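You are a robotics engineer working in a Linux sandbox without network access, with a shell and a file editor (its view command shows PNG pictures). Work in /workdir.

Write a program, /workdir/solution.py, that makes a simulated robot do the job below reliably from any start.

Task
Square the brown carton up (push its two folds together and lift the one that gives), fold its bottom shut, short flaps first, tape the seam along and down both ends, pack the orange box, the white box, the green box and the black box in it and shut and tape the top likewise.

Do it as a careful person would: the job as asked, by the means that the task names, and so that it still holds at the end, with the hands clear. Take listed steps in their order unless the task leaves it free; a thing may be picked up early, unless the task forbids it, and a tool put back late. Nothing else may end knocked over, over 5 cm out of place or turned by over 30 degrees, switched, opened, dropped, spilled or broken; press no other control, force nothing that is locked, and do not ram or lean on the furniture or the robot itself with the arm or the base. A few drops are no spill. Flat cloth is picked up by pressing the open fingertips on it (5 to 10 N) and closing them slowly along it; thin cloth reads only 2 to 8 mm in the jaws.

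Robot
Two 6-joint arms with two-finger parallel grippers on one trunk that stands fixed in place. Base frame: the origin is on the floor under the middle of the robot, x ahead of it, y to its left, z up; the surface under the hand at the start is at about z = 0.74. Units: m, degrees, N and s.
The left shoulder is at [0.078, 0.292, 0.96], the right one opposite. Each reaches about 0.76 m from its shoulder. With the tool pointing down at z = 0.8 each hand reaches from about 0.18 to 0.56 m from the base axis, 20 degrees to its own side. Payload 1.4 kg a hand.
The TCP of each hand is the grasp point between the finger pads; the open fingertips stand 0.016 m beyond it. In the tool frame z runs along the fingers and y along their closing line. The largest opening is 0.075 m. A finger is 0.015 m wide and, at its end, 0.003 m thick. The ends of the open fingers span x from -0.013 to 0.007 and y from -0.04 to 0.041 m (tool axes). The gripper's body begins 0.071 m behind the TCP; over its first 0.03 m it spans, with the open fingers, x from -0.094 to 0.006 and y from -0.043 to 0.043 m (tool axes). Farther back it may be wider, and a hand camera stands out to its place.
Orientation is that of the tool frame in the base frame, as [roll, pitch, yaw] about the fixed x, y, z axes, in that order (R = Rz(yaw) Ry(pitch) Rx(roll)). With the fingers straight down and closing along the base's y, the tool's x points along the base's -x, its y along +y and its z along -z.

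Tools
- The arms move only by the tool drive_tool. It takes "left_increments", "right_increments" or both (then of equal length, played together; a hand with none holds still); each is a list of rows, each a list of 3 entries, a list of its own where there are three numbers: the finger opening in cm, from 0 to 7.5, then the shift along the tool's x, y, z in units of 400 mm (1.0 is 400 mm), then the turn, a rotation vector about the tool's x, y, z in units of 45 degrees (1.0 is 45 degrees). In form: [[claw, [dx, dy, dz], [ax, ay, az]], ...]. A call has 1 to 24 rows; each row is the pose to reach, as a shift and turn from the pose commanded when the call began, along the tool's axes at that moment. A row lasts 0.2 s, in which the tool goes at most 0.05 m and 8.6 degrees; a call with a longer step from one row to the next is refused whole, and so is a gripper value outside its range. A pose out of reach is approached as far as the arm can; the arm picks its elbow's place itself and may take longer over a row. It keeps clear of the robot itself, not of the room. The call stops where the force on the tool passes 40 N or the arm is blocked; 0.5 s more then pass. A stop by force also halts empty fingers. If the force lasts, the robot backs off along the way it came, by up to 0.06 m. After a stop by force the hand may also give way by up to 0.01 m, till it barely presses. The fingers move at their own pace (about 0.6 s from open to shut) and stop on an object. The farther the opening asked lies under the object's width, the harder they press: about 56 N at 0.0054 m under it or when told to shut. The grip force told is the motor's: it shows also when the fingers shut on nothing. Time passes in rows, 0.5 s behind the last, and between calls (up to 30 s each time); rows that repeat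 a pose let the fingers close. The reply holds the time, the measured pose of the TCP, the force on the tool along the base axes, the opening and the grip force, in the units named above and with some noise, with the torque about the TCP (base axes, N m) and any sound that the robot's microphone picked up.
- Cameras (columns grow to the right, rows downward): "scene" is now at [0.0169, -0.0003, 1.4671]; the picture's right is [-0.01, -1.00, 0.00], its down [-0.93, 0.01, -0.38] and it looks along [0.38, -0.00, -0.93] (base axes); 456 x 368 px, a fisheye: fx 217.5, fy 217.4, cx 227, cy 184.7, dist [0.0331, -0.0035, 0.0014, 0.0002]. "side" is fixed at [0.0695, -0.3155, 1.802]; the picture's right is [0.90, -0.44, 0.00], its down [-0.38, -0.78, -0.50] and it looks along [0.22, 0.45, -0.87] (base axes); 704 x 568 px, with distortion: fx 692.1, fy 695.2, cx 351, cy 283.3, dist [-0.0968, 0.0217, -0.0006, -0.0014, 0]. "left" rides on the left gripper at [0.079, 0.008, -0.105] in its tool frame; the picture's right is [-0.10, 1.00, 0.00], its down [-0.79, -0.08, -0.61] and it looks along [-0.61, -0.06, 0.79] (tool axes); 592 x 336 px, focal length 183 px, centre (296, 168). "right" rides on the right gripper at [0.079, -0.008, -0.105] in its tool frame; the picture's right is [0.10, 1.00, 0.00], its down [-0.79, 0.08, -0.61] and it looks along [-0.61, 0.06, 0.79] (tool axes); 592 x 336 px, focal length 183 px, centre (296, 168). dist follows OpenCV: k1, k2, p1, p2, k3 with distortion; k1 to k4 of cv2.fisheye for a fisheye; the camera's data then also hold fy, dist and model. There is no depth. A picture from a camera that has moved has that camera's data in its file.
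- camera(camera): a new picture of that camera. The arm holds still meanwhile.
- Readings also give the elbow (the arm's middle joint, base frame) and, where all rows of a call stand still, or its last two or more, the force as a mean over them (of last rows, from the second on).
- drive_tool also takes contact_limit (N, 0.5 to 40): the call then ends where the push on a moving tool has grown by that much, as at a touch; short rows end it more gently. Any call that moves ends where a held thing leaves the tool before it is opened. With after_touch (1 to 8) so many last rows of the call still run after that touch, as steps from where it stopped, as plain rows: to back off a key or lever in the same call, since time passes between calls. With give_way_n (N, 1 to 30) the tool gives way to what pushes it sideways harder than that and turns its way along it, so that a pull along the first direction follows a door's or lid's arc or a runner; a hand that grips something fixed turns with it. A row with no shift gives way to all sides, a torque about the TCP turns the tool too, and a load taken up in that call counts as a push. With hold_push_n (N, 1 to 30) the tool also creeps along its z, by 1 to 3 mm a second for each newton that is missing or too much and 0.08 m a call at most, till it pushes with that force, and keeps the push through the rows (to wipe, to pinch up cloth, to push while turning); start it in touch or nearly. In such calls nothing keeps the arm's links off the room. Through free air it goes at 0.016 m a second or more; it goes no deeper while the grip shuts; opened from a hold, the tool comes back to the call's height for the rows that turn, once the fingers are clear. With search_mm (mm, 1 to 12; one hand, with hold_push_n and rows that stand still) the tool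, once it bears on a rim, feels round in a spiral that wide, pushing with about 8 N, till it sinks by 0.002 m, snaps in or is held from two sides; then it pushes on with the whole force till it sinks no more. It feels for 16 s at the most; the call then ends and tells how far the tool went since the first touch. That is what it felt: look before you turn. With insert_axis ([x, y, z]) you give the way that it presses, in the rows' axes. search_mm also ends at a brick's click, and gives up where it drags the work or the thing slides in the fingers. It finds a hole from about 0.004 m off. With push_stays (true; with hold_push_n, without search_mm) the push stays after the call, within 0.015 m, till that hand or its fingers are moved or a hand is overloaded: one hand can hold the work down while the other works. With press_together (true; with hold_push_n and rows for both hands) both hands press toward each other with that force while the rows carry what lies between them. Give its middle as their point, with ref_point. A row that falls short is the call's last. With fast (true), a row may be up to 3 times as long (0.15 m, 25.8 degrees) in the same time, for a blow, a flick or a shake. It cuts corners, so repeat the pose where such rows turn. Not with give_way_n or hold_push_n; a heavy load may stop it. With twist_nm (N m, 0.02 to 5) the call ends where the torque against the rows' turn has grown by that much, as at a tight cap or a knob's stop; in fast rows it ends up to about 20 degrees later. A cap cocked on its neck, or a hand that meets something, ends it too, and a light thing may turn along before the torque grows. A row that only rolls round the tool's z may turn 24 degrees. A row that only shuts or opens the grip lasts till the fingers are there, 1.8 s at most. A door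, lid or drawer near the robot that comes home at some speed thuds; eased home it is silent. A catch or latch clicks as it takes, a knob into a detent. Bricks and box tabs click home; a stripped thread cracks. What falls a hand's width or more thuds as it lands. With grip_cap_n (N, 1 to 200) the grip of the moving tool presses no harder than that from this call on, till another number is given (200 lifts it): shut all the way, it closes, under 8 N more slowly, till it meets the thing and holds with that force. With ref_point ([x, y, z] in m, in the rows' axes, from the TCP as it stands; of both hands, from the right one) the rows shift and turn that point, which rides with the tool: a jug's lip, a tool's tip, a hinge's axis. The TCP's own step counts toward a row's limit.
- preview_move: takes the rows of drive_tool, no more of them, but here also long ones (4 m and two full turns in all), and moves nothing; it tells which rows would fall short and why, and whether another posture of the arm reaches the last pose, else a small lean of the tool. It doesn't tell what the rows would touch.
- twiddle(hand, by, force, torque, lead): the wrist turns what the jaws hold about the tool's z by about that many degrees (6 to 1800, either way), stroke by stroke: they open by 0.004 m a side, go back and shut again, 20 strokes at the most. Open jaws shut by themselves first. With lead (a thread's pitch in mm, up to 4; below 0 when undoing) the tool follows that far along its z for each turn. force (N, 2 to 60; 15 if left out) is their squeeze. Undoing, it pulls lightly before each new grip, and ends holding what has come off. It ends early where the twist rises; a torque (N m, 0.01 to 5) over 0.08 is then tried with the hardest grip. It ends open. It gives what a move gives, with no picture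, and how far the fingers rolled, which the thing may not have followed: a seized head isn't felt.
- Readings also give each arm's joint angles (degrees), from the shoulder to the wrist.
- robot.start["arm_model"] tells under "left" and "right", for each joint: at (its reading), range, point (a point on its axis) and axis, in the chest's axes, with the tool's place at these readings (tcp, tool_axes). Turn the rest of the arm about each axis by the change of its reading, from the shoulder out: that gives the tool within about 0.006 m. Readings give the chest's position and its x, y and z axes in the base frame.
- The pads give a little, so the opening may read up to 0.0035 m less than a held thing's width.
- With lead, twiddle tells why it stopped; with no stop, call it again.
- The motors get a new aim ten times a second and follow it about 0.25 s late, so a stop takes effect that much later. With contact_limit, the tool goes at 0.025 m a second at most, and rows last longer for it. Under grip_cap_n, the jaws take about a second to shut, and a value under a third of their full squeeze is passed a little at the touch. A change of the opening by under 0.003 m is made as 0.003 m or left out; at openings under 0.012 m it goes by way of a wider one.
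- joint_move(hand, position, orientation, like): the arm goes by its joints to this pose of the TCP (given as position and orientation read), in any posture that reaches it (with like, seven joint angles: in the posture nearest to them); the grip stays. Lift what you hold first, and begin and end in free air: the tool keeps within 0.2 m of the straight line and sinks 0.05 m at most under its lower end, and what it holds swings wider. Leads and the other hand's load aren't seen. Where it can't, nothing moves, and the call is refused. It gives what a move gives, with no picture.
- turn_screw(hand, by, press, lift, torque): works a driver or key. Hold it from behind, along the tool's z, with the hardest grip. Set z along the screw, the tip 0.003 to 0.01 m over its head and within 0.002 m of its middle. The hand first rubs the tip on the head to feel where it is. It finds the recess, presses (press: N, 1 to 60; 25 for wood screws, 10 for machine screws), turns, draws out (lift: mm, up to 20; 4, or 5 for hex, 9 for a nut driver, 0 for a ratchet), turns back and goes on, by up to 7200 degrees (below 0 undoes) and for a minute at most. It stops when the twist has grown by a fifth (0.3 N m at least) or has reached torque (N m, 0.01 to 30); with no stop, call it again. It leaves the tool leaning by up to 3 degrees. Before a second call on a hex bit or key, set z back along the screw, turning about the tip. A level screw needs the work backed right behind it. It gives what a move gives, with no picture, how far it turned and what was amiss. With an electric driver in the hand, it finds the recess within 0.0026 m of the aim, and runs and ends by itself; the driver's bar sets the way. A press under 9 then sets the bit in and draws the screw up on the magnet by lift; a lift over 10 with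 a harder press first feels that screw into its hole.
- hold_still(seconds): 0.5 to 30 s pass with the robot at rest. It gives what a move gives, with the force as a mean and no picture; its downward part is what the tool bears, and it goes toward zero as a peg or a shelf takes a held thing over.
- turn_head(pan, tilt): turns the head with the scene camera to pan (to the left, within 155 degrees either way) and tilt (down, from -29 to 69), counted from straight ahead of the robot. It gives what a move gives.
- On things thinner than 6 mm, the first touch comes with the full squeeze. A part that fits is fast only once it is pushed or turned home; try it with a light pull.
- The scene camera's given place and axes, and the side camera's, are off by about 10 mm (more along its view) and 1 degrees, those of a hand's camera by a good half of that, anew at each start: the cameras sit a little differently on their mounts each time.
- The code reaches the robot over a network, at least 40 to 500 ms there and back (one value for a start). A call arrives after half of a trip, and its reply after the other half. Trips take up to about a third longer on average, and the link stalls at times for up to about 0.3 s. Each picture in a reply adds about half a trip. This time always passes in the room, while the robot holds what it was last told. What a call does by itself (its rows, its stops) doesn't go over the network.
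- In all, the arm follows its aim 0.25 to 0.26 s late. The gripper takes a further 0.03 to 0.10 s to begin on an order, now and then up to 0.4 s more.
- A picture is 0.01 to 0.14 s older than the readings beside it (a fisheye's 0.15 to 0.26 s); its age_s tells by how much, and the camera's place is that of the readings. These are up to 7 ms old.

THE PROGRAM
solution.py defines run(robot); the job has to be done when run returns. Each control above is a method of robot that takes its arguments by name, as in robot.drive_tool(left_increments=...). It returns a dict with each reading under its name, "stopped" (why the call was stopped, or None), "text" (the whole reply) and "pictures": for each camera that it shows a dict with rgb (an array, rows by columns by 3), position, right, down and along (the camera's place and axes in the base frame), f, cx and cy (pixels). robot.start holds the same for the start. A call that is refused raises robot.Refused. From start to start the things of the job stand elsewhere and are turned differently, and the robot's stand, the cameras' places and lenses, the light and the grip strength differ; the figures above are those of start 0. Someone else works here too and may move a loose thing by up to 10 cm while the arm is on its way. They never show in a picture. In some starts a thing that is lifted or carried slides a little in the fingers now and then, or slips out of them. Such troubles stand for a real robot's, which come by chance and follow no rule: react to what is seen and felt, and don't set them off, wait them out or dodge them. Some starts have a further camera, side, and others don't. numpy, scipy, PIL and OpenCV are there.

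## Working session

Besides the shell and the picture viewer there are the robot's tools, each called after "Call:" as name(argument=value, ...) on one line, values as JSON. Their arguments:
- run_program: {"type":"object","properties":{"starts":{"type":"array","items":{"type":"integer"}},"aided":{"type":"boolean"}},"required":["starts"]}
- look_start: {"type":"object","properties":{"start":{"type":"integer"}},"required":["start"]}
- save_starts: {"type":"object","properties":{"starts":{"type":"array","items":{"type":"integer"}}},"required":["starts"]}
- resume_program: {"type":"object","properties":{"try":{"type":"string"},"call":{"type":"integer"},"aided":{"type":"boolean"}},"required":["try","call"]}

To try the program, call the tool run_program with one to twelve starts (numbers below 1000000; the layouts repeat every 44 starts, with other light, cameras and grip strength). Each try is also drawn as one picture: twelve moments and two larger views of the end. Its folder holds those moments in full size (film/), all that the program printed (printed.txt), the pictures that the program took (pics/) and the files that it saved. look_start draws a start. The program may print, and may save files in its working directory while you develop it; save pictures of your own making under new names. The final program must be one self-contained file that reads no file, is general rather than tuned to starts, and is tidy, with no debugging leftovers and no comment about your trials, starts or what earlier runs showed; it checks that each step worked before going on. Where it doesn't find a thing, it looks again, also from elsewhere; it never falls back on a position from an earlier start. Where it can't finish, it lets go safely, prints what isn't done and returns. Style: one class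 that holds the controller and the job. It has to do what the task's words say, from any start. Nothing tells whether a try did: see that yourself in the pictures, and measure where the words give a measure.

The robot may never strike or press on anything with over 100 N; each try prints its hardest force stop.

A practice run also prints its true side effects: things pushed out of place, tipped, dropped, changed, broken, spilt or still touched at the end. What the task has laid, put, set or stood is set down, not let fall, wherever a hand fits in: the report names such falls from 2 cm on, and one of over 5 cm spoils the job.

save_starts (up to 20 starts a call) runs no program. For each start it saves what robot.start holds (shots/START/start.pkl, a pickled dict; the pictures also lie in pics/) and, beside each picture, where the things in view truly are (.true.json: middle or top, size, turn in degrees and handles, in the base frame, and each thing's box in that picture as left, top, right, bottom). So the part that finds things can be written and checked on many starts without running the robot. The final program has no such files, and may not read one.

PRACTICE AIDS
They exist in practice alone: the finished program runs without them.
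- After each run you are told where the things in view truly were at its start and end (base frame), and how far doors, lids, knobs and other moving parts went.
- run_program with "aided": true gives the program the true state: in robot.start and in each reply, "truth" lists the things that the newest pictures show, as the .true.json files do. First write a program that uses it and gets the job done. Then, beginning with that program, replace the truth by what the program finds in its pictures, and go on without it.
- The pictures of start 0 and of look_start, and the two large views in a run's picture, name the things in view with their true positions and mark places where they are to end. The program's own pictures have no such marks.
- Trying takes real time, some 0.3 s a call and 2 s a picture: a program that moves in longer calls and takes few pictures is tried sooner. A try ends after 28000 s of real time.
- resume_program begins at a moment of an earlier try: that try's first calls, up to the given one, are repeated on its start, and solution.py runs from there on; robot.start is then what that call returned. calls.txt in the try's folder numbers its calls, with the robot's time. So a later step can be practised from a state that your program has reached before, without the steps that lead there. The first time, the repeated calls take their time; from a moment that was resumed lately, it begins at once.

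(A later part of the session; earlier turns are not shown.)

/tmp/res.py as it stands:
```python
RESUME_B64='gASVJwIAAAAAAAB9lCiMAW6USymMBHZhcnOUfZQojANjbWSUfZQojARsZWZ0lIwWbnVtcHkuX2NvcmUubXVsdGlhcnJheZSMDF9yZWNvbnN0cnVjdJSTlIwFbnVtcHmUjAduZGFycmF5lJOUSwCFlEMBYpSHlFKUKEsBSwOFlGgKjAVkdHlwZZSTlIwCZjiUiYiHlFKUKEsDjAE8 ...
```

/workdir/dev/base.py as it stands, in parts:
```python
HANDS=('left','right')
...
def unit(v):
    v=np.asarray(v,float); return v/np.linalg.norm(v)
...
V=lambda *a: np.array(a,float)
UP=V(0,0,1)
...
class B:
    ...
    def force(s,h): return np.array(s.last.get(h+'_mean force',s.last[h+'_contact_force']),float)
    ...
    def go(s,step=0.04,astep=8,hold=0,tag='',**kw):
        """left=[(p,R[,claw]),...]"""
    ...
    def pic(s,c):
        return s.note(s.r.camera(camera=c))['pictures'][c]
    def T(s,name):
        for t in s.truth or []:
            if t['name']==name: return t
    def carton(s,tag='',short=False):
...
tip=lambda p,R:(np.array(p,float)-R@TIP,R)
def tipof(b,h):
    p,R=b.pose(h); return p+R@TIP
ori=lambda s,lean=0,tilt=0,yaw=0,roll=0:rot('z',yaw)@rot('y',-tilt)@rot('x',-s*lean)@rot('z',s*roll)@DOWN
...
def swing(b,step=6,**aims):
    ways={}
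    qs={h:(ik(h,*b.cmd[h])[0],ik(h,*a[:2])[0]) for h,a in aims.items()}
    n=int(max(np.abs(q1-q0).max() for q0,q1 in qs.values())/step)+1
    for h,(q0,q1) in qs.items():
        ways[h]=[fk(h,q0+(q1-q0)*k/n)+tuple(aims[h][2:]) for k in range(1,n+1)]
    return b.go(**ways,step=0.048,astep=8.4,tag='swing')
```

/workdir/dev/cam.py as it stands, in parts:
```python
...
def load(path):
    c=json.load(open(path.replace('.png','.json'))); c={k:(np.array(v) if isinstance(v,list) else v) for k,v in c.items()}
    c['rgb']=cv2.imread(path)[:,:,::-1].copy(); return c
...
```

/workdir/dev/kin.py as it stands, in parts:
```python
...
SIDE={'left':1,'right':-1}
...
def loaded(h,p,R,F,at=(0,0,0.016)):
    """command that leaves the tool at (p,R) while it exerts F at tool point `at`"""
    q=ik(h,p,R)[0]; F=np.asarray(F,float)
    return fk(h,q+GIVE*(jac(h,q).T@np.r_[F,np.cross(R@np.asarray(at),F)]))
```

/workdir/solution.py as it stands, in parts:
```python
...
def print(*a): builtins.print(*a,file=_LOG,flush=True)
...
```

```bash
cd /workdir; ls; ls dev; cat dev/base.py
```

```text
dev
pics
runs
shots
solution.py
start0
v
base.py
cam.py
fitk.py
kin.py
last.sh
lay.py
lib0.py
mk.sh
mont.py
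HANDS=('left','right')
_LOG=open('log.txt','w')
import builtins,json
_J=open('calls.jsonl','w')
def print(*a): builtins.print(*a,file=_LOG,flush=True)
def unit(v):
    v=np.asarray(v,float); return v/np.linalg.norm(v)
def frame(z,x=None,y=None):
    z=unit(z)
    if x is None: x=np.cross(y,z)
    x=unit(np.asarray(x,float)-z*np.dot(x,z)); return np.column_stack([x,np.cross(z,x),z])
def turn(A,B): return Rot.from_matrix(A.T@B).as_rotvec()
V=lambda *a: np.array(a,float)
UP=V(0,0,1)
import pickle,base64
class Proxy:
    def __init__(p,robot,owner): p.robot=robot; p.owner=owner; p.n=RESUME['n'] if RESUME else 0; p.f=open('states.pkl','wb'); p.Refused=robot.Refused; p.start=robot.start
    def dump(p):
        pickle.dump({'n':p.n,'vars':{k:v for k,v in vars(p.owner).items() if k not in('r','robot','last','truth')}},p.f); p.f.flush()
    def __getattr__(p,name):
        def call(**kw):
            p.dump(); p.n+=1
            return getattr(p.robot,name)(**kw)
        return call
RESUME=pickle.loads(base64.b64decode(RESUME_B64)) if RESUME_B64 else None
class B:
    def __init__(s,robot):
        s.r=Proxy(robot,s); s.last=robot.start; s.truth=robot.start.get('truth')
        if 'left_position' not in s.last: s.last=s.r.hold_still(seconds=0.5)
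        s.cmd={h:s.pose(h) for h in HANDS}
        s.claw={h:min(7.5,s.last[h+'_grip_width']*100) if s.last[h+'_gripper_force']<3 else 0 for h in HANDS}
        s.verbose=True
        if RESUME: vars(s).update(RESUME['vars'])
        global CUR; CUR=s
    def pose(s,h): return np.array(s.last[h+'_position'],float),Rrpy(s.last[h+'_orientation'])
    def force(s,h): return np.array(s.last.get(h+'_mean force',s.last[h+'_contact_force']),float)
    def note(s,r):
        if 'left_position' in r: s.last=r
        s.truth=r.get('truth',s.truth)
        return r
    def go(s,step=0.04,astep=8,hold=0,tag='',**kw):
        """left=[(p,R[,claw]),...]"""
        ways={h:kw.pop(h) for h in HANDS if h in kw}
        ways={h:[w] if isinstance(w,tuple) else w for h,w in ways.items()}
        n=max(len(w) for w in ways.values())
        rows={h:[] for h in ways}; cur={h:s.cmd[h] for h in ways}
        for i in range(n):
            seg={}
            for h,w in ways.items():
                t=w[min(i,len(w)-1)]
                if len(t)>2 and t[2] is not None: s.claw[h]=t[2]
                seg[h]=(np.array(t[0],float),t[1],turn(cur[h][1],t[1]))
            m=int(max(1,*[max(np.ceil(np.linalg.norm(p-cur[h][0])/step-1e-6),np.ceil(np.degrees(np.linalg.norm(rv))/astep-1e-6)) for h,(p,R,rv) in seg.items()]))
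            for h,(p,R,rv) in seg.items():
                p0,R0=cur[h]
                rows[h]+=[(p0+(p-p0)*k/m,R0@Rot.from_rotvec(rv*k/m).as_matrix(),s.claw[h]) for k in range(1,m+1)]
                cur[h]=(p,R)
        for h in rows:
            rows[h]+=[rows[h][-1]]*hold
            bad=min(((ik(h,p,R)[1],tuple(ik(h,p,R)[0].round())) for p,R,c in rows[h]))
            if bad[0]<0: print('!! unreachable',h,np.array(bad[1]),round(bad[0],1))
        n=len(rows[h])
        for i in range(0,n,24):
            args={}
            for h in rows:
                p0,R0=s.cmd[h]
                args[h+'_increments']=[[float(c),list(R0.T@(a-p0)/0.4),list(turn(R0,b)/(np.pi/4))] for a,b,c in rows[h][i:i+24]]
            r=s.note(s.r.drive_tool(**args,**kw))
            extra={k:v for k,v in r.items() if not k.startswith(('left_','right_','chest','head','left joints allow','stopped in','right joints allow')) and k not in('text','clock','truth','pictures','stopped','stops so far')}
            _J.write(json.dumps({'tag':tag,'cmd':{h:[list(rows[h][i:i+24][-1][0]),rows[h][i:i+24][-1][1].tolist()] for h in rows},'r':{k:v for k,v in r.items() if k not in('pictures','text')}})+'\n'); _J.flush()
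            for h in rows:
                s.cmd[h]=rows[h][i:i+24][-1][:2]
                if s.verbose and (i+24>=n or r['stopped']):
                    p,R=s.pose(h)
                    print(f"#{s.r.n}",tag,h[0],p,'err',((p-s.cmd[h][0])*1000).round(1),np.degrees(s.cmd[h][1]@turn(s.cmd[h][1],R)).round(1),'F',s.force(h).round(1),'w',r[h+'_grip_width'],r[h+'_gripper_force'],(r['stopped'] or '')[:70],extra or '')
                if r['stopped'] or any('short' in k for k in extra) or 'hold_push_n' in kw or 'give_way_n' in kw: s.cmd[h]=s.pose(h)
            if r['stopped']: break
        return r
    def pic(s,c):
        return s.note(s.r.camera(camera=c))['pictures'][c]
    def T(s,name):
        for t in s.truth or []:
            if t['name']==name: return t
    def carton(s,tag='',short=False):
        out=[]
        if short:
            print('  TRUE',tag,' '.join(f"{t['name'][13:]}={t['now']:.0f}{t['centre']}" for t in s.truth if t['name'].endswith('wall'))); return
        for t in s.truth or []:
            n=t['name']
            if n.startswith('brown carton'):
                n=n[13:].replace(' flap','').replace('bottom','B').replace('top','T')
                if 'now' in t: out.append(f"{n}={t['now']:.0f}"+(f"{t['centre']}" if 'wall' in n else ''))
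                else: out.append(f"{n}{t.get('centre',t.get('top'))} yaw {t['yaw']} tilt {t.get('tilt')}")
        print('  TRUE',tag,'; '.join(sorted(out)))
TIP=V(-0.002,0,0.016)
tip=lambda p,R:(np.array(p,float)-R@TIP,R)
def tipof(b,h):
    p,R=b.pose(h); return p+R@TIP
ori=lambda s,lean=0,tilt=0,yaw=0,roll=0:rot('z',yaw)@rot('y',-tilt)@rot('x',-s*lean)@rot('z',s*roll)@DOWN
def fixz(b,z,tol=0.001,n=2):
    for i in range(n):
        e={h:z[h]-tipof(b,h)[2] for h in z}
        if max(abs(v) for v in e.values())<tol: break
        b.go(**{h:(b.cmd[h][0]+UP*e[h],b.cmd[h][1]) for h in z},hold=1,tag='fix')
def swing(b,step=6,**aims):
    ways={}
    qs={h:(ik(h,*b.cmd[h])[0],ik(h,*a[:2])[0]) for h,a in aims.items()}
    n=int(max(np.abs(q1-q0).max() for q0,q1 in qs.values())/step)+1
    for h,(q0,q1) in qs.items():
        ways[h]=[fk(h,q0+(q1-q0)*k/n)+tuple(aims[h][2:]) for k in range(1,n+1)]
    return b.go(**ways,step=0.048,astep=8.4,tag='swing')
```

```bash
cd /workdir; cat dev/kin.py; cat dev/mk.sh; cat dev/last.sh; cat dev/mont.py; cat dev/cam.py
```

```text
import numpy as np
from scipy.spatial.transform import Rotation as Rot
np.set_printoptions(precision=4,suppress=True,linewidth=200)
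def Rrpy(o): return Rot.from_euler('xyz',o,degrees=True).as_matrix()
def rpy(R): return Rot.from_matrix(R).as_euler('xyz',degrees=True)
def rot(axis,deg):
    a={'x':[1,0,0],'y':[0,1,0],'z':[0,0,1]}[axis] if isinstance(axis,str) else axis
    a=np.array(a,float); a=a/np.linalg.norm(a); t=np.radians(deg)
    K=np.array([[0,-a[2],a[1]],[a[2],0,-a[0]],[-a[1],a[0],0]])
    return np.eye(3)+np.sin(t)*K+(1-np.cos(t))*K@K
DOWN=np.diag([-1.,1,-1])
SIDE={'left':1,'right':-1}
LIM=np.array([[-148,173],[-88,118],[2,175],[-88,88],[2,178],[-118,118]],float)
L1,L2,L3,L3P,L4,TX,TZ=0.02,0.264,0.245,0.06,0.0741,0.044,0.1663
def fk(h,q,pts=False):
    s=SIDE[h]; R=rot('z',-s*q[0]); p=np.array([0.06,0.3*s,0.96])+R@[L1,0,0]; P=[p]
    R=R@rot('y',q[1]); p=p+R@[0,0,L2]; P.append(p)
    R=R@rot('y',q[2]); p=p+R@[-L3P,0,L3]; P.append(p)
    R=R@rot('y',q[3]); p=p+R@[0,0,L4]; P.append(p)
    R=R@rot('x',-s*(q[4]-90))@rot('z',-s*q[5]); p=p+R@[TX,0,TZ]; P.append(p)
    return (p,R,P) if pts else (p,R)
def ik(h,p,R):
    """joint angles, and the least distance (deg) to a joint's end (negative: out of reach)"""
    s=SIDE[h]; w=np.asarray(p)-R@[TX,0,TZ]-[0.06,0.3*s,0.96]
    hd=np.arctan2(w[1],w[0]); M=rot('z',-np.degrees(hd))@R
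    a=np.arctan2(M[0,2],M[2,2])%(2*np.pi)
    if a>1.6*np.pi: a-=2*np.pi
    b=-np.arcsin(np.clip(M[1,2],-1,1)); c=np.arctan2(M[1,0],M[1,1])
    x=np.hypot(w[0],w[1])-L1-L4*np.sin(a); z=w[2]-L4*np.cos(a)
    l3=np.hypot(L3,L3P); d=np.hypot(x,z)
    ce=(d*d-L2*L2-l3*l3)/(2*L2*l3); e=np.arccos(np.clip(ce,-1,1))
    q2=np.arctan2(x,z)-np.arctan2(l3*np.sin(e),L2+l3*np.cos(e)); q3=e+np.arctan2(L3P,L3)
    q=np.degrees([-s*hd,q2,q3,a-q2-q3,np.pi/2-s*b,-s*c])
    m=min((q-LIM[:,0]).min(),(LIM[:,1]-q).min(),(L2+l3-d)*1000)
    return q,m
def jac(h,q):
    p,R=fk(h,q); J=np.zeros((6,6))
    for i in range(6):
        d=np.array(q,float); d[i]+=0.01; p1,R1=fk(h,d)
        J[:3,i]=(p1-p)/np.radians(0.01); J[3:,i]=Rot.from_matrix(R1@R.T).as_rotvec()/np.radians(0.01)
    return J
GIVE=np.array([0.17,0.17,0.17,5.05,5.05,5.05])
def loaded(h,p,R,F,at=(0,0,0.016)):
    """command that leaves the tool at (p,R) while it exerts F at tool point `at`"""
    q=ik(h,p,R)[0]; F=np.asarray(F,float)
    return fk(h,q+GIVE*(jac(h,q).T@np.r_[F,np.cross(R@np.asarray(at),F)]))
#!/bin/bash
# usage: mk.sh [run call] < body (defines main(b))
cd /workdir
python3 - "$@" > /tmp/res.py <<'P'
import sys,pickle,base64,glob
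b=''
if len(sys.argv)>2:
    d=glob.glob(f'/workdir/runs/{int(sys.argv[1]):03d}_*')[0]; f=open(d+'/states.pkl','rb'); got=None
    try:
        while True:
            x=pickle.load(f)
            if x['n']==int(sys.argv[2]): got=x
    except EOFError: pass
    assert got; b=base64.b64encode(pickle.dumps(got)).decode()
print('RESUME_B64=%r'%b)
P
cat /tmp/res.py dev/kin.py dev/base.py - > solution.py
cat >> solution.py <<'P'
def run(robot):
    b=B(robot)
    try: main(b)
    finally: b.r.dump()
P
#!/bin/bash
cd /workdir/runs; cd $(ls -d * | tail -1); pwd; cut -c1-${1:-260} log.txt; tail -5 printed.txt; ls pics | grep png | grep -v ^000 | tr '\n' ' '; tail -1 calls.txt
import sys
from PIL import Image, ImageDraw
import os
def mont(files,out,cols=3,scale=1.0,crop=None):
    ims=[Image.open(f).convert('RGB') for f in files]
    if crop: ims=[i.crop(crop) for i in ims]
    ims=[i.resize((int(i.width*scale),int(i.height*scale)),Image.LANCZOS) for i in ims]
    w=max(i.width for i in ims);h=max(i.height for i in ims)
    rows=(len(ims)+cols-1)//cols
    W=Image.new('RGB',(w*min(cols,len(ims)),h*rows))
    for k,(i,f) in enumerate(zip(ims,files)):
        ImageDraw.Draw(i).text((4,4),os.path.basename(f),fill='yellow')
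        W.paste(i,((k%cols)*w,(k//cols)*h))
    W.save(out)
if __name__=='__main__':
    import argparse
    a=argparse.ArgumentParser(); a.add_argument('f',nargs='+'); a.add_argument('-c',type=int,default=3); a.add_argument('-s',type=float,default=1); a.add_argument('-o',default='/workdir/v/a.png'); a.add_argument('-k',default=None)
    a=a.parse_args(); mont(a.f,a.o,a.c,a.s,tuple(map(int,a.k.split(','))) if a.k else None)
import numpy as np, json, cv2
def load(path):
    c=json.load(open(path.replace('.png','.json'))); c={k:(np.array(v) if isinstance(v,list) else v) for k,v in c.items()}
    c['rgb']=cv2.imread(path)[:,:,::-1].copy(); return c
def project(c,P):
    q=(np.asarray(P,float)-c['position'])@np.array([c['right'],c['down'],c['along']]).T
    x,y,z=q[...,0],q[...,1],q[...,2]
    if c.get('model')=='fisheye':
        r=np.hypot(x,y)+1e-12; t=np.arctan2(r,z); k=c['dist']; td=t*(1+k[0]*t**2+k[1]*t**4+k[2]*t**6+k[3]*t**8); x,y=x*td/r,y*td/r
    else:
        z=np.maximum(z,1e-3); x,y=x/z,y/z
        if 'dist' in c:
            k1,k2,p1,p2,k3=c['dist']; r2=x*x+y*y; s=1+k1*r2+k2*r2**2+k3*r2**3
            x,y=x*s+2*p1*x*y+p2*(r2+2*x*x),y*s+p1*(r2+2*y*y)+2*p2*x*y
    return np.stack([c['cx']+c['f']*x,c['cy']+c.get('fy',c['f'])*y],-1)
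def rectify(c,o,u,v,ru,rv,res):
    U,W=np.meshgrid(np.arange(ru[0],ru[1],res),np.arange(rv[0],rv[1],res))
    px=project(c,np.asarray(o)+U[...,None]*np.asarray(u)+W[...,None]*np.asarray(v)).astype(np.float32)
    return cv2.remap(c['rgb'],px[...,0],px[...,1],cv2.INTER_CUBIC)
def grid(im,ru,rv,res,d=0.02):
    im=im.copy(); ov=im.copy()
    for a in np.arange(np.ceil(ru[0]/d)*d,ru[1],d):
        x=int(round((a-ru[0])/res)); cv2.line(ov,(x,0),(x,im.shape[0]),(255,255,0),1); cv2.putText(im,f'{a*1000:.0f}',(x+1,10),0,0.35,(255,0,0))
    for a in np.arange(np.ceil(rv[0]/d)*d,rv[1],d):
        y=int(round((a-rv[0])/res)); cv2.line(ov,(0,y),(im.shape[1],y),(255,255,0),1); cv2.putText(im,f'{a*1000:.0f}',(0,y-1),0,0.35,(255,0,0))
    return cv2.addWeighted(im,0.75,ov,0.25,0)
def save(p,im): cv2.imwrite(p,np.ascontiguousarray(im[:,:,::-1]))
```

View /workdir/start0/pics/000_side.png

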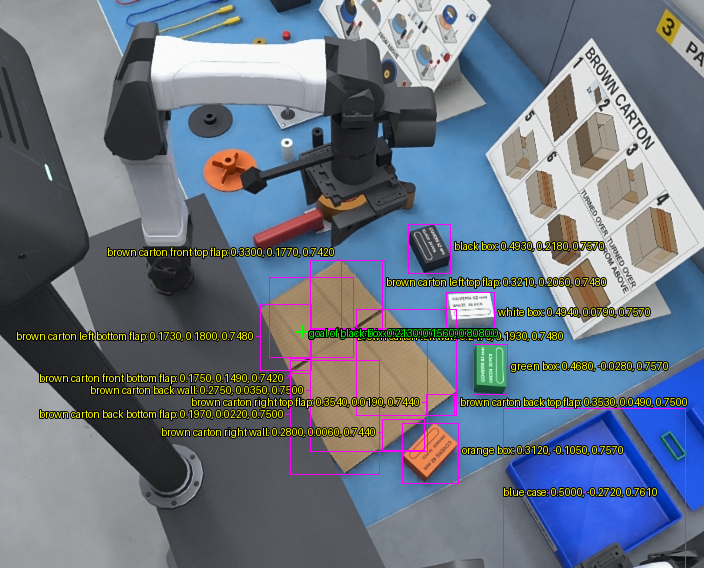

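```bash
cd /workdir; cat solution.py | sed -n '/^def main/,$p'; ls runs; ls runs/024_start26 runs/024_start26/film; python3 -c "
import json
for t in json.load(open('shots/26/pics/000_scene.true.json')): print(t)
" | cut -c1-330
```

```text
def main(b):
    b.verbose=False
    b.pic('side')
    def st(): return b.T('brown carton left wall'),b.T('brown carton right wall')
    for gam,roll,op,tilt in [(40,0,0,0),(65,0,0,0),(60,90,0,0),(60,-90,5,0),(60,90,5,0)]:
        print('=====',gam,roll,op)
        b.pic('side'); l,r=st(); l=V(*l['centre']); r=V(*r['centre']); u=unit(l-r); c=(l+r)/2; c[2]=0.815
        def grip(c,half,F=0): return {h:loaded(h,*tip(c+s*half*u,ori(s,gam,tilt,0,roll)),-s*F*u)+(op,) for h,s in SIDE.items()}
        b.go(**{h:(b.cmd[h][0]+UP*0.03,b.cmd[h][1]) for h in HANDS})
        swing(b,**grip(c+UP*0.07,0.15)); b.go(**grip(c,0.115),hold=1)
        for half,F,dz in [(0.102,0,0),(0.101,2,0),(0.1,4,0),(0.1,4,0.015),(0.1,4,0.0151),(0.1,4,0)]:
            b.go(**grip(c+UP*dz,half,F),step=0.004,hold=2); l,r=st()
            print(b.r.n,F,dz,tipof(b,'left'),tipof(b,'right'),b.force('left')[1],b.force('right')[1],l['now'],l['centre'],r['centre'])
            if abs(l['now']-90)>12: break
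        b.go(**grip(c,0.125),step=0.005,hold=1)
def run(robot):
    b=B(robot)
    try: main(b)
    finally: b.r.dump()
004_start33
005_start33
006_start33
007_start33
008_start26
009_start26
010_start26
011_start26
012_start26
013_start26
014_start26
015_start26
016_start26
017_start26
018_start26
019_start26
020_start26
021_start26
022_start26
023_start26
024_start26
runs/024_start26:
calls.jsonl
calls.txt
film
film.png
log.txt
pics
printed.txt
solution.py
states.pkl

runs/024_start26/film:
00_62s.png
01_85s.png
02_97s.png
03_102s.png
04_113s.png
05_120s.png
06_136s.png
07_144s.png
08_162s.png
09_171s.png
10_192s.png
11_192s.png
time_s
things
```

```bash
cd /workdir; python3 -c "
import json
for t in json.load(open('shots/26/pics/000_scene.true.json'))['things']: print(t)
" | cut -c1-360; cat runs/021_start26/solution.py | sed -n '/^def main/,$p';  cat runs/020_start26/solution.py | sed -n '/^def main/,$p'
```

```text
{'name': 'orange box', 'centre': [0.62, -0.148, 0.757], 'size': [0.072, 0.048, 0.034], 'yaw': 109.0, 'tilt': 0, 'foot_top_z': [0.74, 0.774]}
{'name': 'brown carton inside', 'top': [0.333, 0.078, 0.808], 'size': [0.178, 0.118], 'yaw': -89.0}
{'name': 'white box', 'centre': [0.574, 0.067, 0.757], 'size': [0.072, 0.048, 0.034], 'yaw': -93.0, 'tilt': 0, 'foot_top_z': [0.74, 0.774], 'box': [261, 172, 281, 191]}
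{'name': 'green box', 'centre': [0.615, 0.157, 0.757], 'size': [0.072, 0.048, 0.034], 'yaw': -96.0, 'tilt': 0, 'foot_top_z': [0.74, 0.774], 'box': [243, 159, 263, 177]}
{'name': 'black box', 'centre': [0.54, 0.18, 0.757], 'size': [0.072, 0.048, 0.034], 'yaw': -93.0, 'tilt': 0, 'foot_top_z': [0.74, 0.774], 'box': [232, 170, 253, 188]}
{'name': 'brown carton back bottom flap', 'centre': [0.295, -0.052, 0.75], 'handles': [[0.271, -0.083, 0.75]], 'moves': 'turns', 'axis': [0.01, -1.0, 0.0], 'pivot': [0.328, -0.052, 0.75], 'now': 0.0, 'shut_open': [90.0, 0.0], 'box': [251, 234, 304, 271]}
{'name': 'brown carton back wall', 'centre': [0.374, -0.051, 0.75], 'moves': 'turns', 'axis': [-1.0, -0.01, 0.0], 'pivot': [0.375, -0.146, 0.748], 'now': 178.0, 'shut_open': [90.0, 0.0], 'box': [256, 213, 309, 250]}
{'name': 'brown carton front bottom flap', 'centre': [0.294, 0.078, 0.742], 'handles': [[0.269, 0.108, 0.742]], 'moves': 'turns', 'axis': [-0.01, 1.0, 0.0], 'pivot': [0.327, 0.078, 0.742], 'now': 0.0, 'shut_open': [90.0, 0.0], 'box': [217, 236, 265, 258]}
{'name': 'brown carton left bottom flap', 'centre': [0.298, 0.108, 0.748], 'handles': [[0.273, 0.087, 0.749]], 'moves': 'turns', 'axis': [0.01, -1.0, 0.03], 'pivot': [0.331, 0.108, 0.748], 'now': 0.0, 'shut_open': [90.0, 0.0], 'box': [217, 223, 255, 250]}
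{'name': 'red tape gun', 'centre': [0.409, 0.329, 0.769], 'size': [0.307, 0.125, 0.058], 'yaw': 10.0, 'tilt': 0, 'foot_top_z': [0.74, 0.798], 'handles': [[0.32, 0.296, 0.769]], 'box': [183, 160, 220, 227]}
{'name': 'brown carton back top flap', 'centre': [0.453, -0.051, 0.75], 'handles': [[0.478, -0.05, 0.75]], 'moves': 'turns', 'axis': [-0.01, 1.0, 0.0], 'pivot': [0.42, -0.051, 0.75], 'now': 0.0, 'shut_open': [90.0, 0.0], 'box': [265, 201, 290, 224]}
{'name': 'brown carton left wall', 'centre': [0.373, 0.109, 0.748], 'moves': 'turns', 'axis': [-1.0, -0.01, 0.0], 'pivot': [0.373, 0.044, 0.748], 'now': 2.0, 'shut_open': [90.0, 0.0], 'box': [223, 205, 263, 235]}
{'name': 'brown carton left top flap', 'centre': [0.447, 0.109, 0.748], 'handles': [[0.472, 0.11, 0.748]], 'moves': 'turns', 'axis': [-0.01, 1.0, -0.03], 'pivot': [0.414, 0.109, 0.748], 'now': 0.0, 'shut_open': [90.0, 0.0], 'box': [233, 192, 268, 216]}
{'name': 'brown carton front top flap', 'centre': [0.452, 0.079, 0.742], 'handles': [[0.476, 0.079, 0.742]], 'moves': 'turns', 'axis': [0.01, -1.0, 0.0], 'pivot': [0.418, 0.079, 0.742], 'now': 0.0, 'shut_open': [90.0, 0.0]}
{'name': 'white guide roller', 'centre': [0.405, 0.485, 0.762], 'size': [0.022, 0.022, 0.044], 'yaw': -90.0, 'tilt': 0, 'foot_top_z': [0.74, 0.784]}
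{'name': 'roll hub', 'centre': [0.29, 0.505, 0.756], 'size': [0.104, 0.104, 0.032], 'yaw': -90.0, 'tilt': 0, 'foot_top_z': [0.74, 0.772], 'box': [135, 191, 159, 213]}
def main(b):
    x=0.362; yl=0.095; yr=-0.225; zl=0.7385; zr=0.7435
    RR=ori(-1,25)
    b.verbose=False
    def L(F,lean): return loaded('left',*tip([x,yl-F*0.00025,zl],ori(1,lean)),[0,-F,-0.15*F-1])
    def Rt(a,F):
        t=np.radians(a); r=np.interp(a,[30,90,145],[0.13,0.118,0.095])
        if a<90:
            f=V(0,F,F*0.13*np.sin(t)/(0.19+0.13*np.cos(t))); p=V(x,yr+0.13*(1-np.cos(t))+F*0.00025-0.002*a/90,zr-0.003+0.13*np.sin(t)-(0.13-r))
        else:
            f=V(0,F*np.sin(t),F*np.cos(t)); p=V(x,yr+0.128-r*np.cos(t),zr-0.003+r*np.sin(t))
        return loaded('right',*tip(p,RR),f)
    def show(a): print(b.r.n,a,'   tips',tipof(b,'left'),tipof(b,'right'),b.force('left'),b.force('right')); b.carton(a,short=True)
    for grp in ([(17,12,25),(22,8,25),(35,6,28)],[(45,4,31),(60,3,35),(75,3,38),(90,3,40)],[(100,3,40),(110,3,40)]):
        b.go(left=[L(F,l) for a,F,l in grp],right=[Rt(a,F) for a,F,l in grp],step=0.01,astep=3,hold=1); show(grp[-1][0])
    b.go(left=tip([x,yl+0.09,0.82],ori(1,40)),step=0.03); b.go(left=tip([x,yl+0.14,0.93],ori(1,25))); show(110)
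    b.go(right=[Rt(a,3) for a in (120,130,142)],step=0.008,hold=1); show(142)
    b.go(right=[tip([x,yr+0.128-0.097*np.cos(np.radians(a)),0.7405+0.097*np.sin(np.radians(a))],RR) for a in range(135,69,-13)],step=0.01,hold=1); show('rel')
    b.pic('side'); b.carton()
def run(robot):
    b=B(robot)
    try: main(b)
    finally: b.r.dump()
def main(b):
    x=0.36; yl=0.095; yr=-0.225
    RL=ori(1,25,0,0); RR=ori(-1,25,0,0)
    z={'left':0.7385,'right':0.7435}
    b.verbose=False
    def arc(a,F,lift=0,gap=0):
        t=np.radians(a)
        b.go(left=loaded('left',*tip([x,yl+gap-F*0.0001,z['left']],RL),[0,-F,-0.15*F]),right=loaded('right',*tip([x,yr-gap+F*0.0001+0.13*(1-np.cos(t)),z['right']+lift+0.13*np.sin(t)],RR),[0,F,F*(lift+0.13*np.sin(t))/(0.19+0.13*np.cos(t))]),step=0.008,astep=3,hold=2)
        print(b.r.n,F,'   tips',tipof(b,'left'),tipof(b,'right'),b.force('left'),b.force('right')); b.carton(a,short=True)
    arc(0,0,gap=0.012); fixz(b,z); 
    arc(0,1,gap=0.002); arc(0,8); arc(0,8,0.03)
    for F in (12,16,20,25,30):
        arc(0,F,0.03)
        if b.T('brown carton left wall')['now']>5: break
def run(robot):
    b=B(robot)
    try: main(b)
    finally: b.r.dump()
```

View /workdir/runs/024_start26/film/03_102s.png

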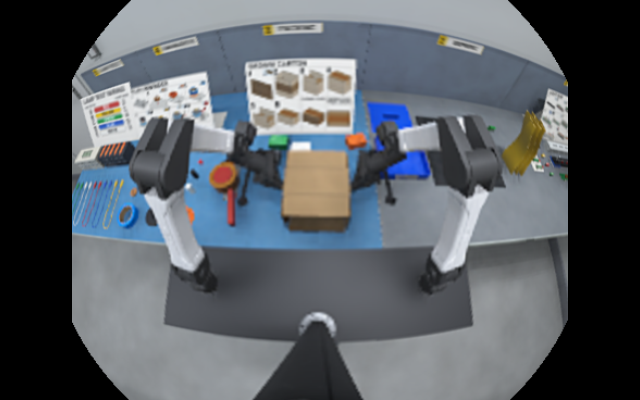

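```bash
cd /workdir; dev/mk.sh 22 41 <<'E'
def main(b):
    b.verbose=False
    b.pic('side')
    def st(): return b.T('brown carton left wall'),b.T('brown carton right wall')
    l,r=st(); l=V(*l['centre']); r=V(*r['centre']); u=unit(l-r); c=(l+r)/2; c[2]=0.805; c[0]-=0.012
    def grip(c,half,F=0,tilt=52): return {h:loaded(h,*tip(c+s*half*u,ori(s,42,tilt)),-s*F*u)+(0,) for h,s in SIDE.items()}
    def show(t):
        l,r=st(); print(b.r.n,t,tipof(b,'left'),tipof(b,'right'),b.force('left'),b.force('right'),l['now'],l['centre'],r['centre'],'axis',l['axis'])
    b.go(**{h:(b.cmd[h][0]+UP*0.03,b.cmd[h][1]) for h in HANDS})
    swing(b,**grip(c+UP*0.07,0.15)); b.go(**grip(c,0.115),hold=1); show('pre')
    b.go(**grip(c,0.102),step=0.005,hold=1); show('near')
    b.go(**grip(c,0.098,5),step=0.004,hold=2); show('grip')
    def way(pts): 
        g=[grip(c+V(dx,0,dz),0.098,5,t) for dx,dz,t in pts]
        return {h:[x[h] for x in g] for h in HANDS}
    b.go(**way([(0,0.02,52)]),step=0.01,hold=1); show('up')
    b.go(**way([(0,0.05,40),(0,0.07,30),(0,0.08,20)]),step=0.01,astep=4,hold=1); show('20')
    b.pic('side')
    b.go(**way([(0,0.085,10),(0,0.085,0),(0,0.085,-10)]),step=0.01,astep=4,hold=1); show('-10')
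    b.go(**way([(0,0.08,-20),(0,0.075,-30),(0,0.07,-38)]),step=0.01,astep=4,hold=1); show('-38')
    b.pic('side')
    b.go(**way([(0,0.052,-38)]),step=0.005,astep=4,hold=1); show('down')
    b.go(**grip(c+UP*0.052,0.125,0,-38),step=0.005,hold=1); show('rel')
    b.pic('side'); b.carton()
E
```

```text
(no output)
```

Call:
resume_program(try="022_start26", call=41, aided=true)

```text
start 26: the program ran to its end; ended at 119 s after 15 calls; force stops 0; side effects: none; picture: runs/025_start26/film.png
truly, at the start (base frame, m): orange box middle [0.62, -0.148, 0.757], turned 109.0 degrees; brown carton inside top [0.333, 0.078, 0.808], turned -89.0 degrees; white box middle [0.574, 0.067, 0.757], turned -93.0 degrees; green box middle [0.615, 0.157, 0.757], turned -96.0 degrees; black box middle [0.54, 0.18, 0.757], turned -93.0 degrees; brown carton back bottom flap middle [0.295, -0.052, 0.75], turned to 0.0 degrees (shut 90.0, open 0.0); brown carton back wall middle [0.374, -0.051, 0.75], turned to 178.0 degrees (shut 90.0, open 0.0); brown carton front bottom flap middle [0.294, 0.078, 0.742], turned to 0.0 degrees (shut 90.0, open 0.0); brown carton left bottom flap middle [0.298, 0.108, 0.748], turned to 0.0 degrees (shut 90.0, open 0.0); red tape gun middle [0.409, 0.329, 0.769], turned 10.0 degrees; brown carton back top flap middle [0.453, -0.051, 0.75], turned to 0.0 degrees (shut 90.0, open 0.0); brown carton left wall middle [0.373, 0.109, 0.748], turned to 2.0 degrees (shut 90.0, open 0.0); brown carton left top flap middle [0.447, 0.109, 0.748], turned to 0.0 degrees (shut 90.0, open 0.0); brown carton front top flap middle [0.452, 0.079, 0.742], turned to 0.0 degrees (shut 90.0, open 0.0); white guide roller middle [0.405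, 0.485, 0.762], turned -90.0 degrees; roll hub middle [0.29, 0.505, 0.756], turned -90.0 degrees
truly, at the end (base frame, m): brown carton middle [0.264, -0.002, 0.851], turned -75.0 degrees; orange box middle [0.62, -0.148, 0.757], turned 109.0 degrees; brown carton inside top [0.329, 0.015, 0.891], turned -75.0 degrees; white box middle [0.574, 0.067, 0.757], turned -93.0 degrees; green box middle [0.615, 0.157, 0.757], turned -96.0 degrees; black box middle [0.54, 0.18, 0.757], turned -93.0 degrees; brown carton right wall middle [0.355, -0.092, 0.851], turned to 78.8 degrees (shut 90.0, open 0.0); brown carton right bottom flap middle [0.355, -0.092, 0.926], turned to 0.0 degrees (shut 90.0, open 0.0); brown carton left wall middle [0.307, 0.096, 0.851], turned to 78.8 degrees (shut 90.0, open 0.0); brown carton left bottom flap middle [0.307, 0.096, 0.926], turned to -0.0 degrees (shut 90.0, open 0.0); brown carton right top flap middle [0.355, -0.092, 0.777], turned to 0.0 degrees (shut 90.0, open 0.0); brown carton left top flap middle [0.307, 0.095, 0.777], turned to 1.0 degrees (shut 90.0, open 0.0); brown carton back wall middle [0.397, 0.006, 0.851], turned to 101.2 degrees (shut 90.0, open 0.0); brown carton back bottom flap middle [0.397, 0.006, 0.93], turned to 0.0 degrees (shut 90.0, open 0.0); brown carton back top flap middle [0.397, 0.006, 0.773], turned to 1.4 degrees (shut 90.0, open 0.0); brown carton front bottom flap middle [0.264, -0.002, 0.93], turned to 0.2 degrees (shut 90.0, open 0.0)
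truly, parts that move: brown carton back bottom flap turns from 90 (shut) to 0 (open) degrees: 0 at the start, 0 to 0 on the way, 0 at the end; brown carton back wall turns from 90 (shut) to 0 (open) degrees: 178 at the start, 45 to 178 on the way, 101.2 at the end; brown carton front bottom flap turns from 90 (shut) to 0 (open) degrees: 0 at the start, 0 to 0.2 on the way, 0.2 at the end; brown carton left bottom flap turns from 90 (shut) to 0 (open) degrees: 0 at the start, 0 to 0 on the way, -0 at the end; brown carton back top flap turns from 90 (shut) to 0 (open) degrees: 0 at the start, -0.6 to 4.3 on the way, 1.4 at the end; brown carton left wall turns from 90 (shut) to 0 (open) degrees: 2 at the start, 2 to 135.1 on the way, 78.8 at the end; brown carton left top flap turns from 90 (shut) to 0 (open) degrees: 0 at the start, 0 to 1 on the way, 1 at the end; brown carton front top flap turns from 90 (shut) to 0 (open) degrees: 0 at the start, 0 to 0.1 on the way, 0.1 at the end
```

```bash
cd /workdir; dev/last.sh 600
```

```text
/workdir/runs/025_start26
45 pre [0.3509 0.1181 0.801 ] [ 0.3463 -0.1122  0.8029] [0.1 0.2 2.1] [-0.1 -1.3  1.3] 92.1 [0.367, 0.101, 0.809] [0.363, -0.093, 0.809] axis [-1.0, 0.02, 0.0]
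46 near [0.3522 0.1057 0.8033] [ 0.3485 -0.0988  0.803 ] [-1.1  0.6  0.9] [-0.7 -0.7  1.9] 92.1 [0.367, 0.101, 0.809] [0.363, -0.093, 0.809] axis [-1.0, 0.02, 0.0]
47 grip [0.3512 0.0985 0.8067] [ 0.3479 -0.0907  0.8065] [-0.76  5.43  2.23] [-0.89 -5.87  2.9 ] 90.6 [0.367, 0.1, 0.809] [0.363, -0.093, 0.809] axis [-1.0, 0.02, 0.0]
48 up [0.3524 0.0978 0.8274] [ 0.3524 -0.0908  0.8275] [-0.6  4.7 -2.8] [-0.2 -3.3 -3.6] 84.4 [0.368, 0.1, 0.824] [0.368, -0.094, 0.828] axis [-0.99, 0.0, 0.15]
49 20 [0.3567 0.099  0.8885] [ 0.3545 -0.0915  0.8888] [-2.3  2.  -0.3] [-2.1 -3.4 -1.1] 82.8 [0.364, 0.099, 0.87] [0.371, -0.094, 0.884] axis [-0.57, 0.04, 0.82]
51 -10 [0.3567 0.0988 0.8916] [ 0.355  -0.0908  0.8914] [-2.7  2.3  0.4] [-2.4 -1.9 -0.2] 79.4 [0.345, 0.099, 0.872] [0.37, -0.093, 0.867] axis [0.31, 0.02, 0.95]
52 -38 [0.3553 0.1    0.8768] [ 0.3536 -0.0909  0.8754] [-4.6  2.8  0.5] [-4.5 -3.3  0.2] 80.9 [0.346, 0.1, 0.865] [0.371, -0.092, 0.865] axis [0.28, 0.04, 0.96]
54 down [0.355  0.0997 0.8621] [ 0.35   -0.0907  0.862 ] [0.1 2.4 1.5] [-2.6 -2.9  1.2] 79.4 [0.34, 0.101, 0.863] [0.365, -0.091, 0.863] axis [0.23, 0.03, 0.97]
55 rel [0.3582 0.1263 0.8578] [ 0.3506 -0.1193  0.8562] [-0.3 -0.7  2.1] [-0.2 -0.3 -0.1] 78.8 [0.307, 0.096, 0.851] [0.355, -0.092, 0.851] axis [0.0, 0.0, 1.0]
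  TRUE  [0.264, -0.002, 0.851] yaw -75.0 tilt 90; back B=0; back T=1; back wall=101[0.397, 0.006, 0.851]; front B=0; inside[0.329, 0.015, 0.891] yaw -75.0 tilt None; left B=-0; left T=1; left wall=79[0.307, 0.096, 0.851]; right B=0; right T=0; right wall=79[0.355, -0.092, 0.851]
061_side.png 071_side.png 075_side.png 079_side.png 56 118.7 s camera
```

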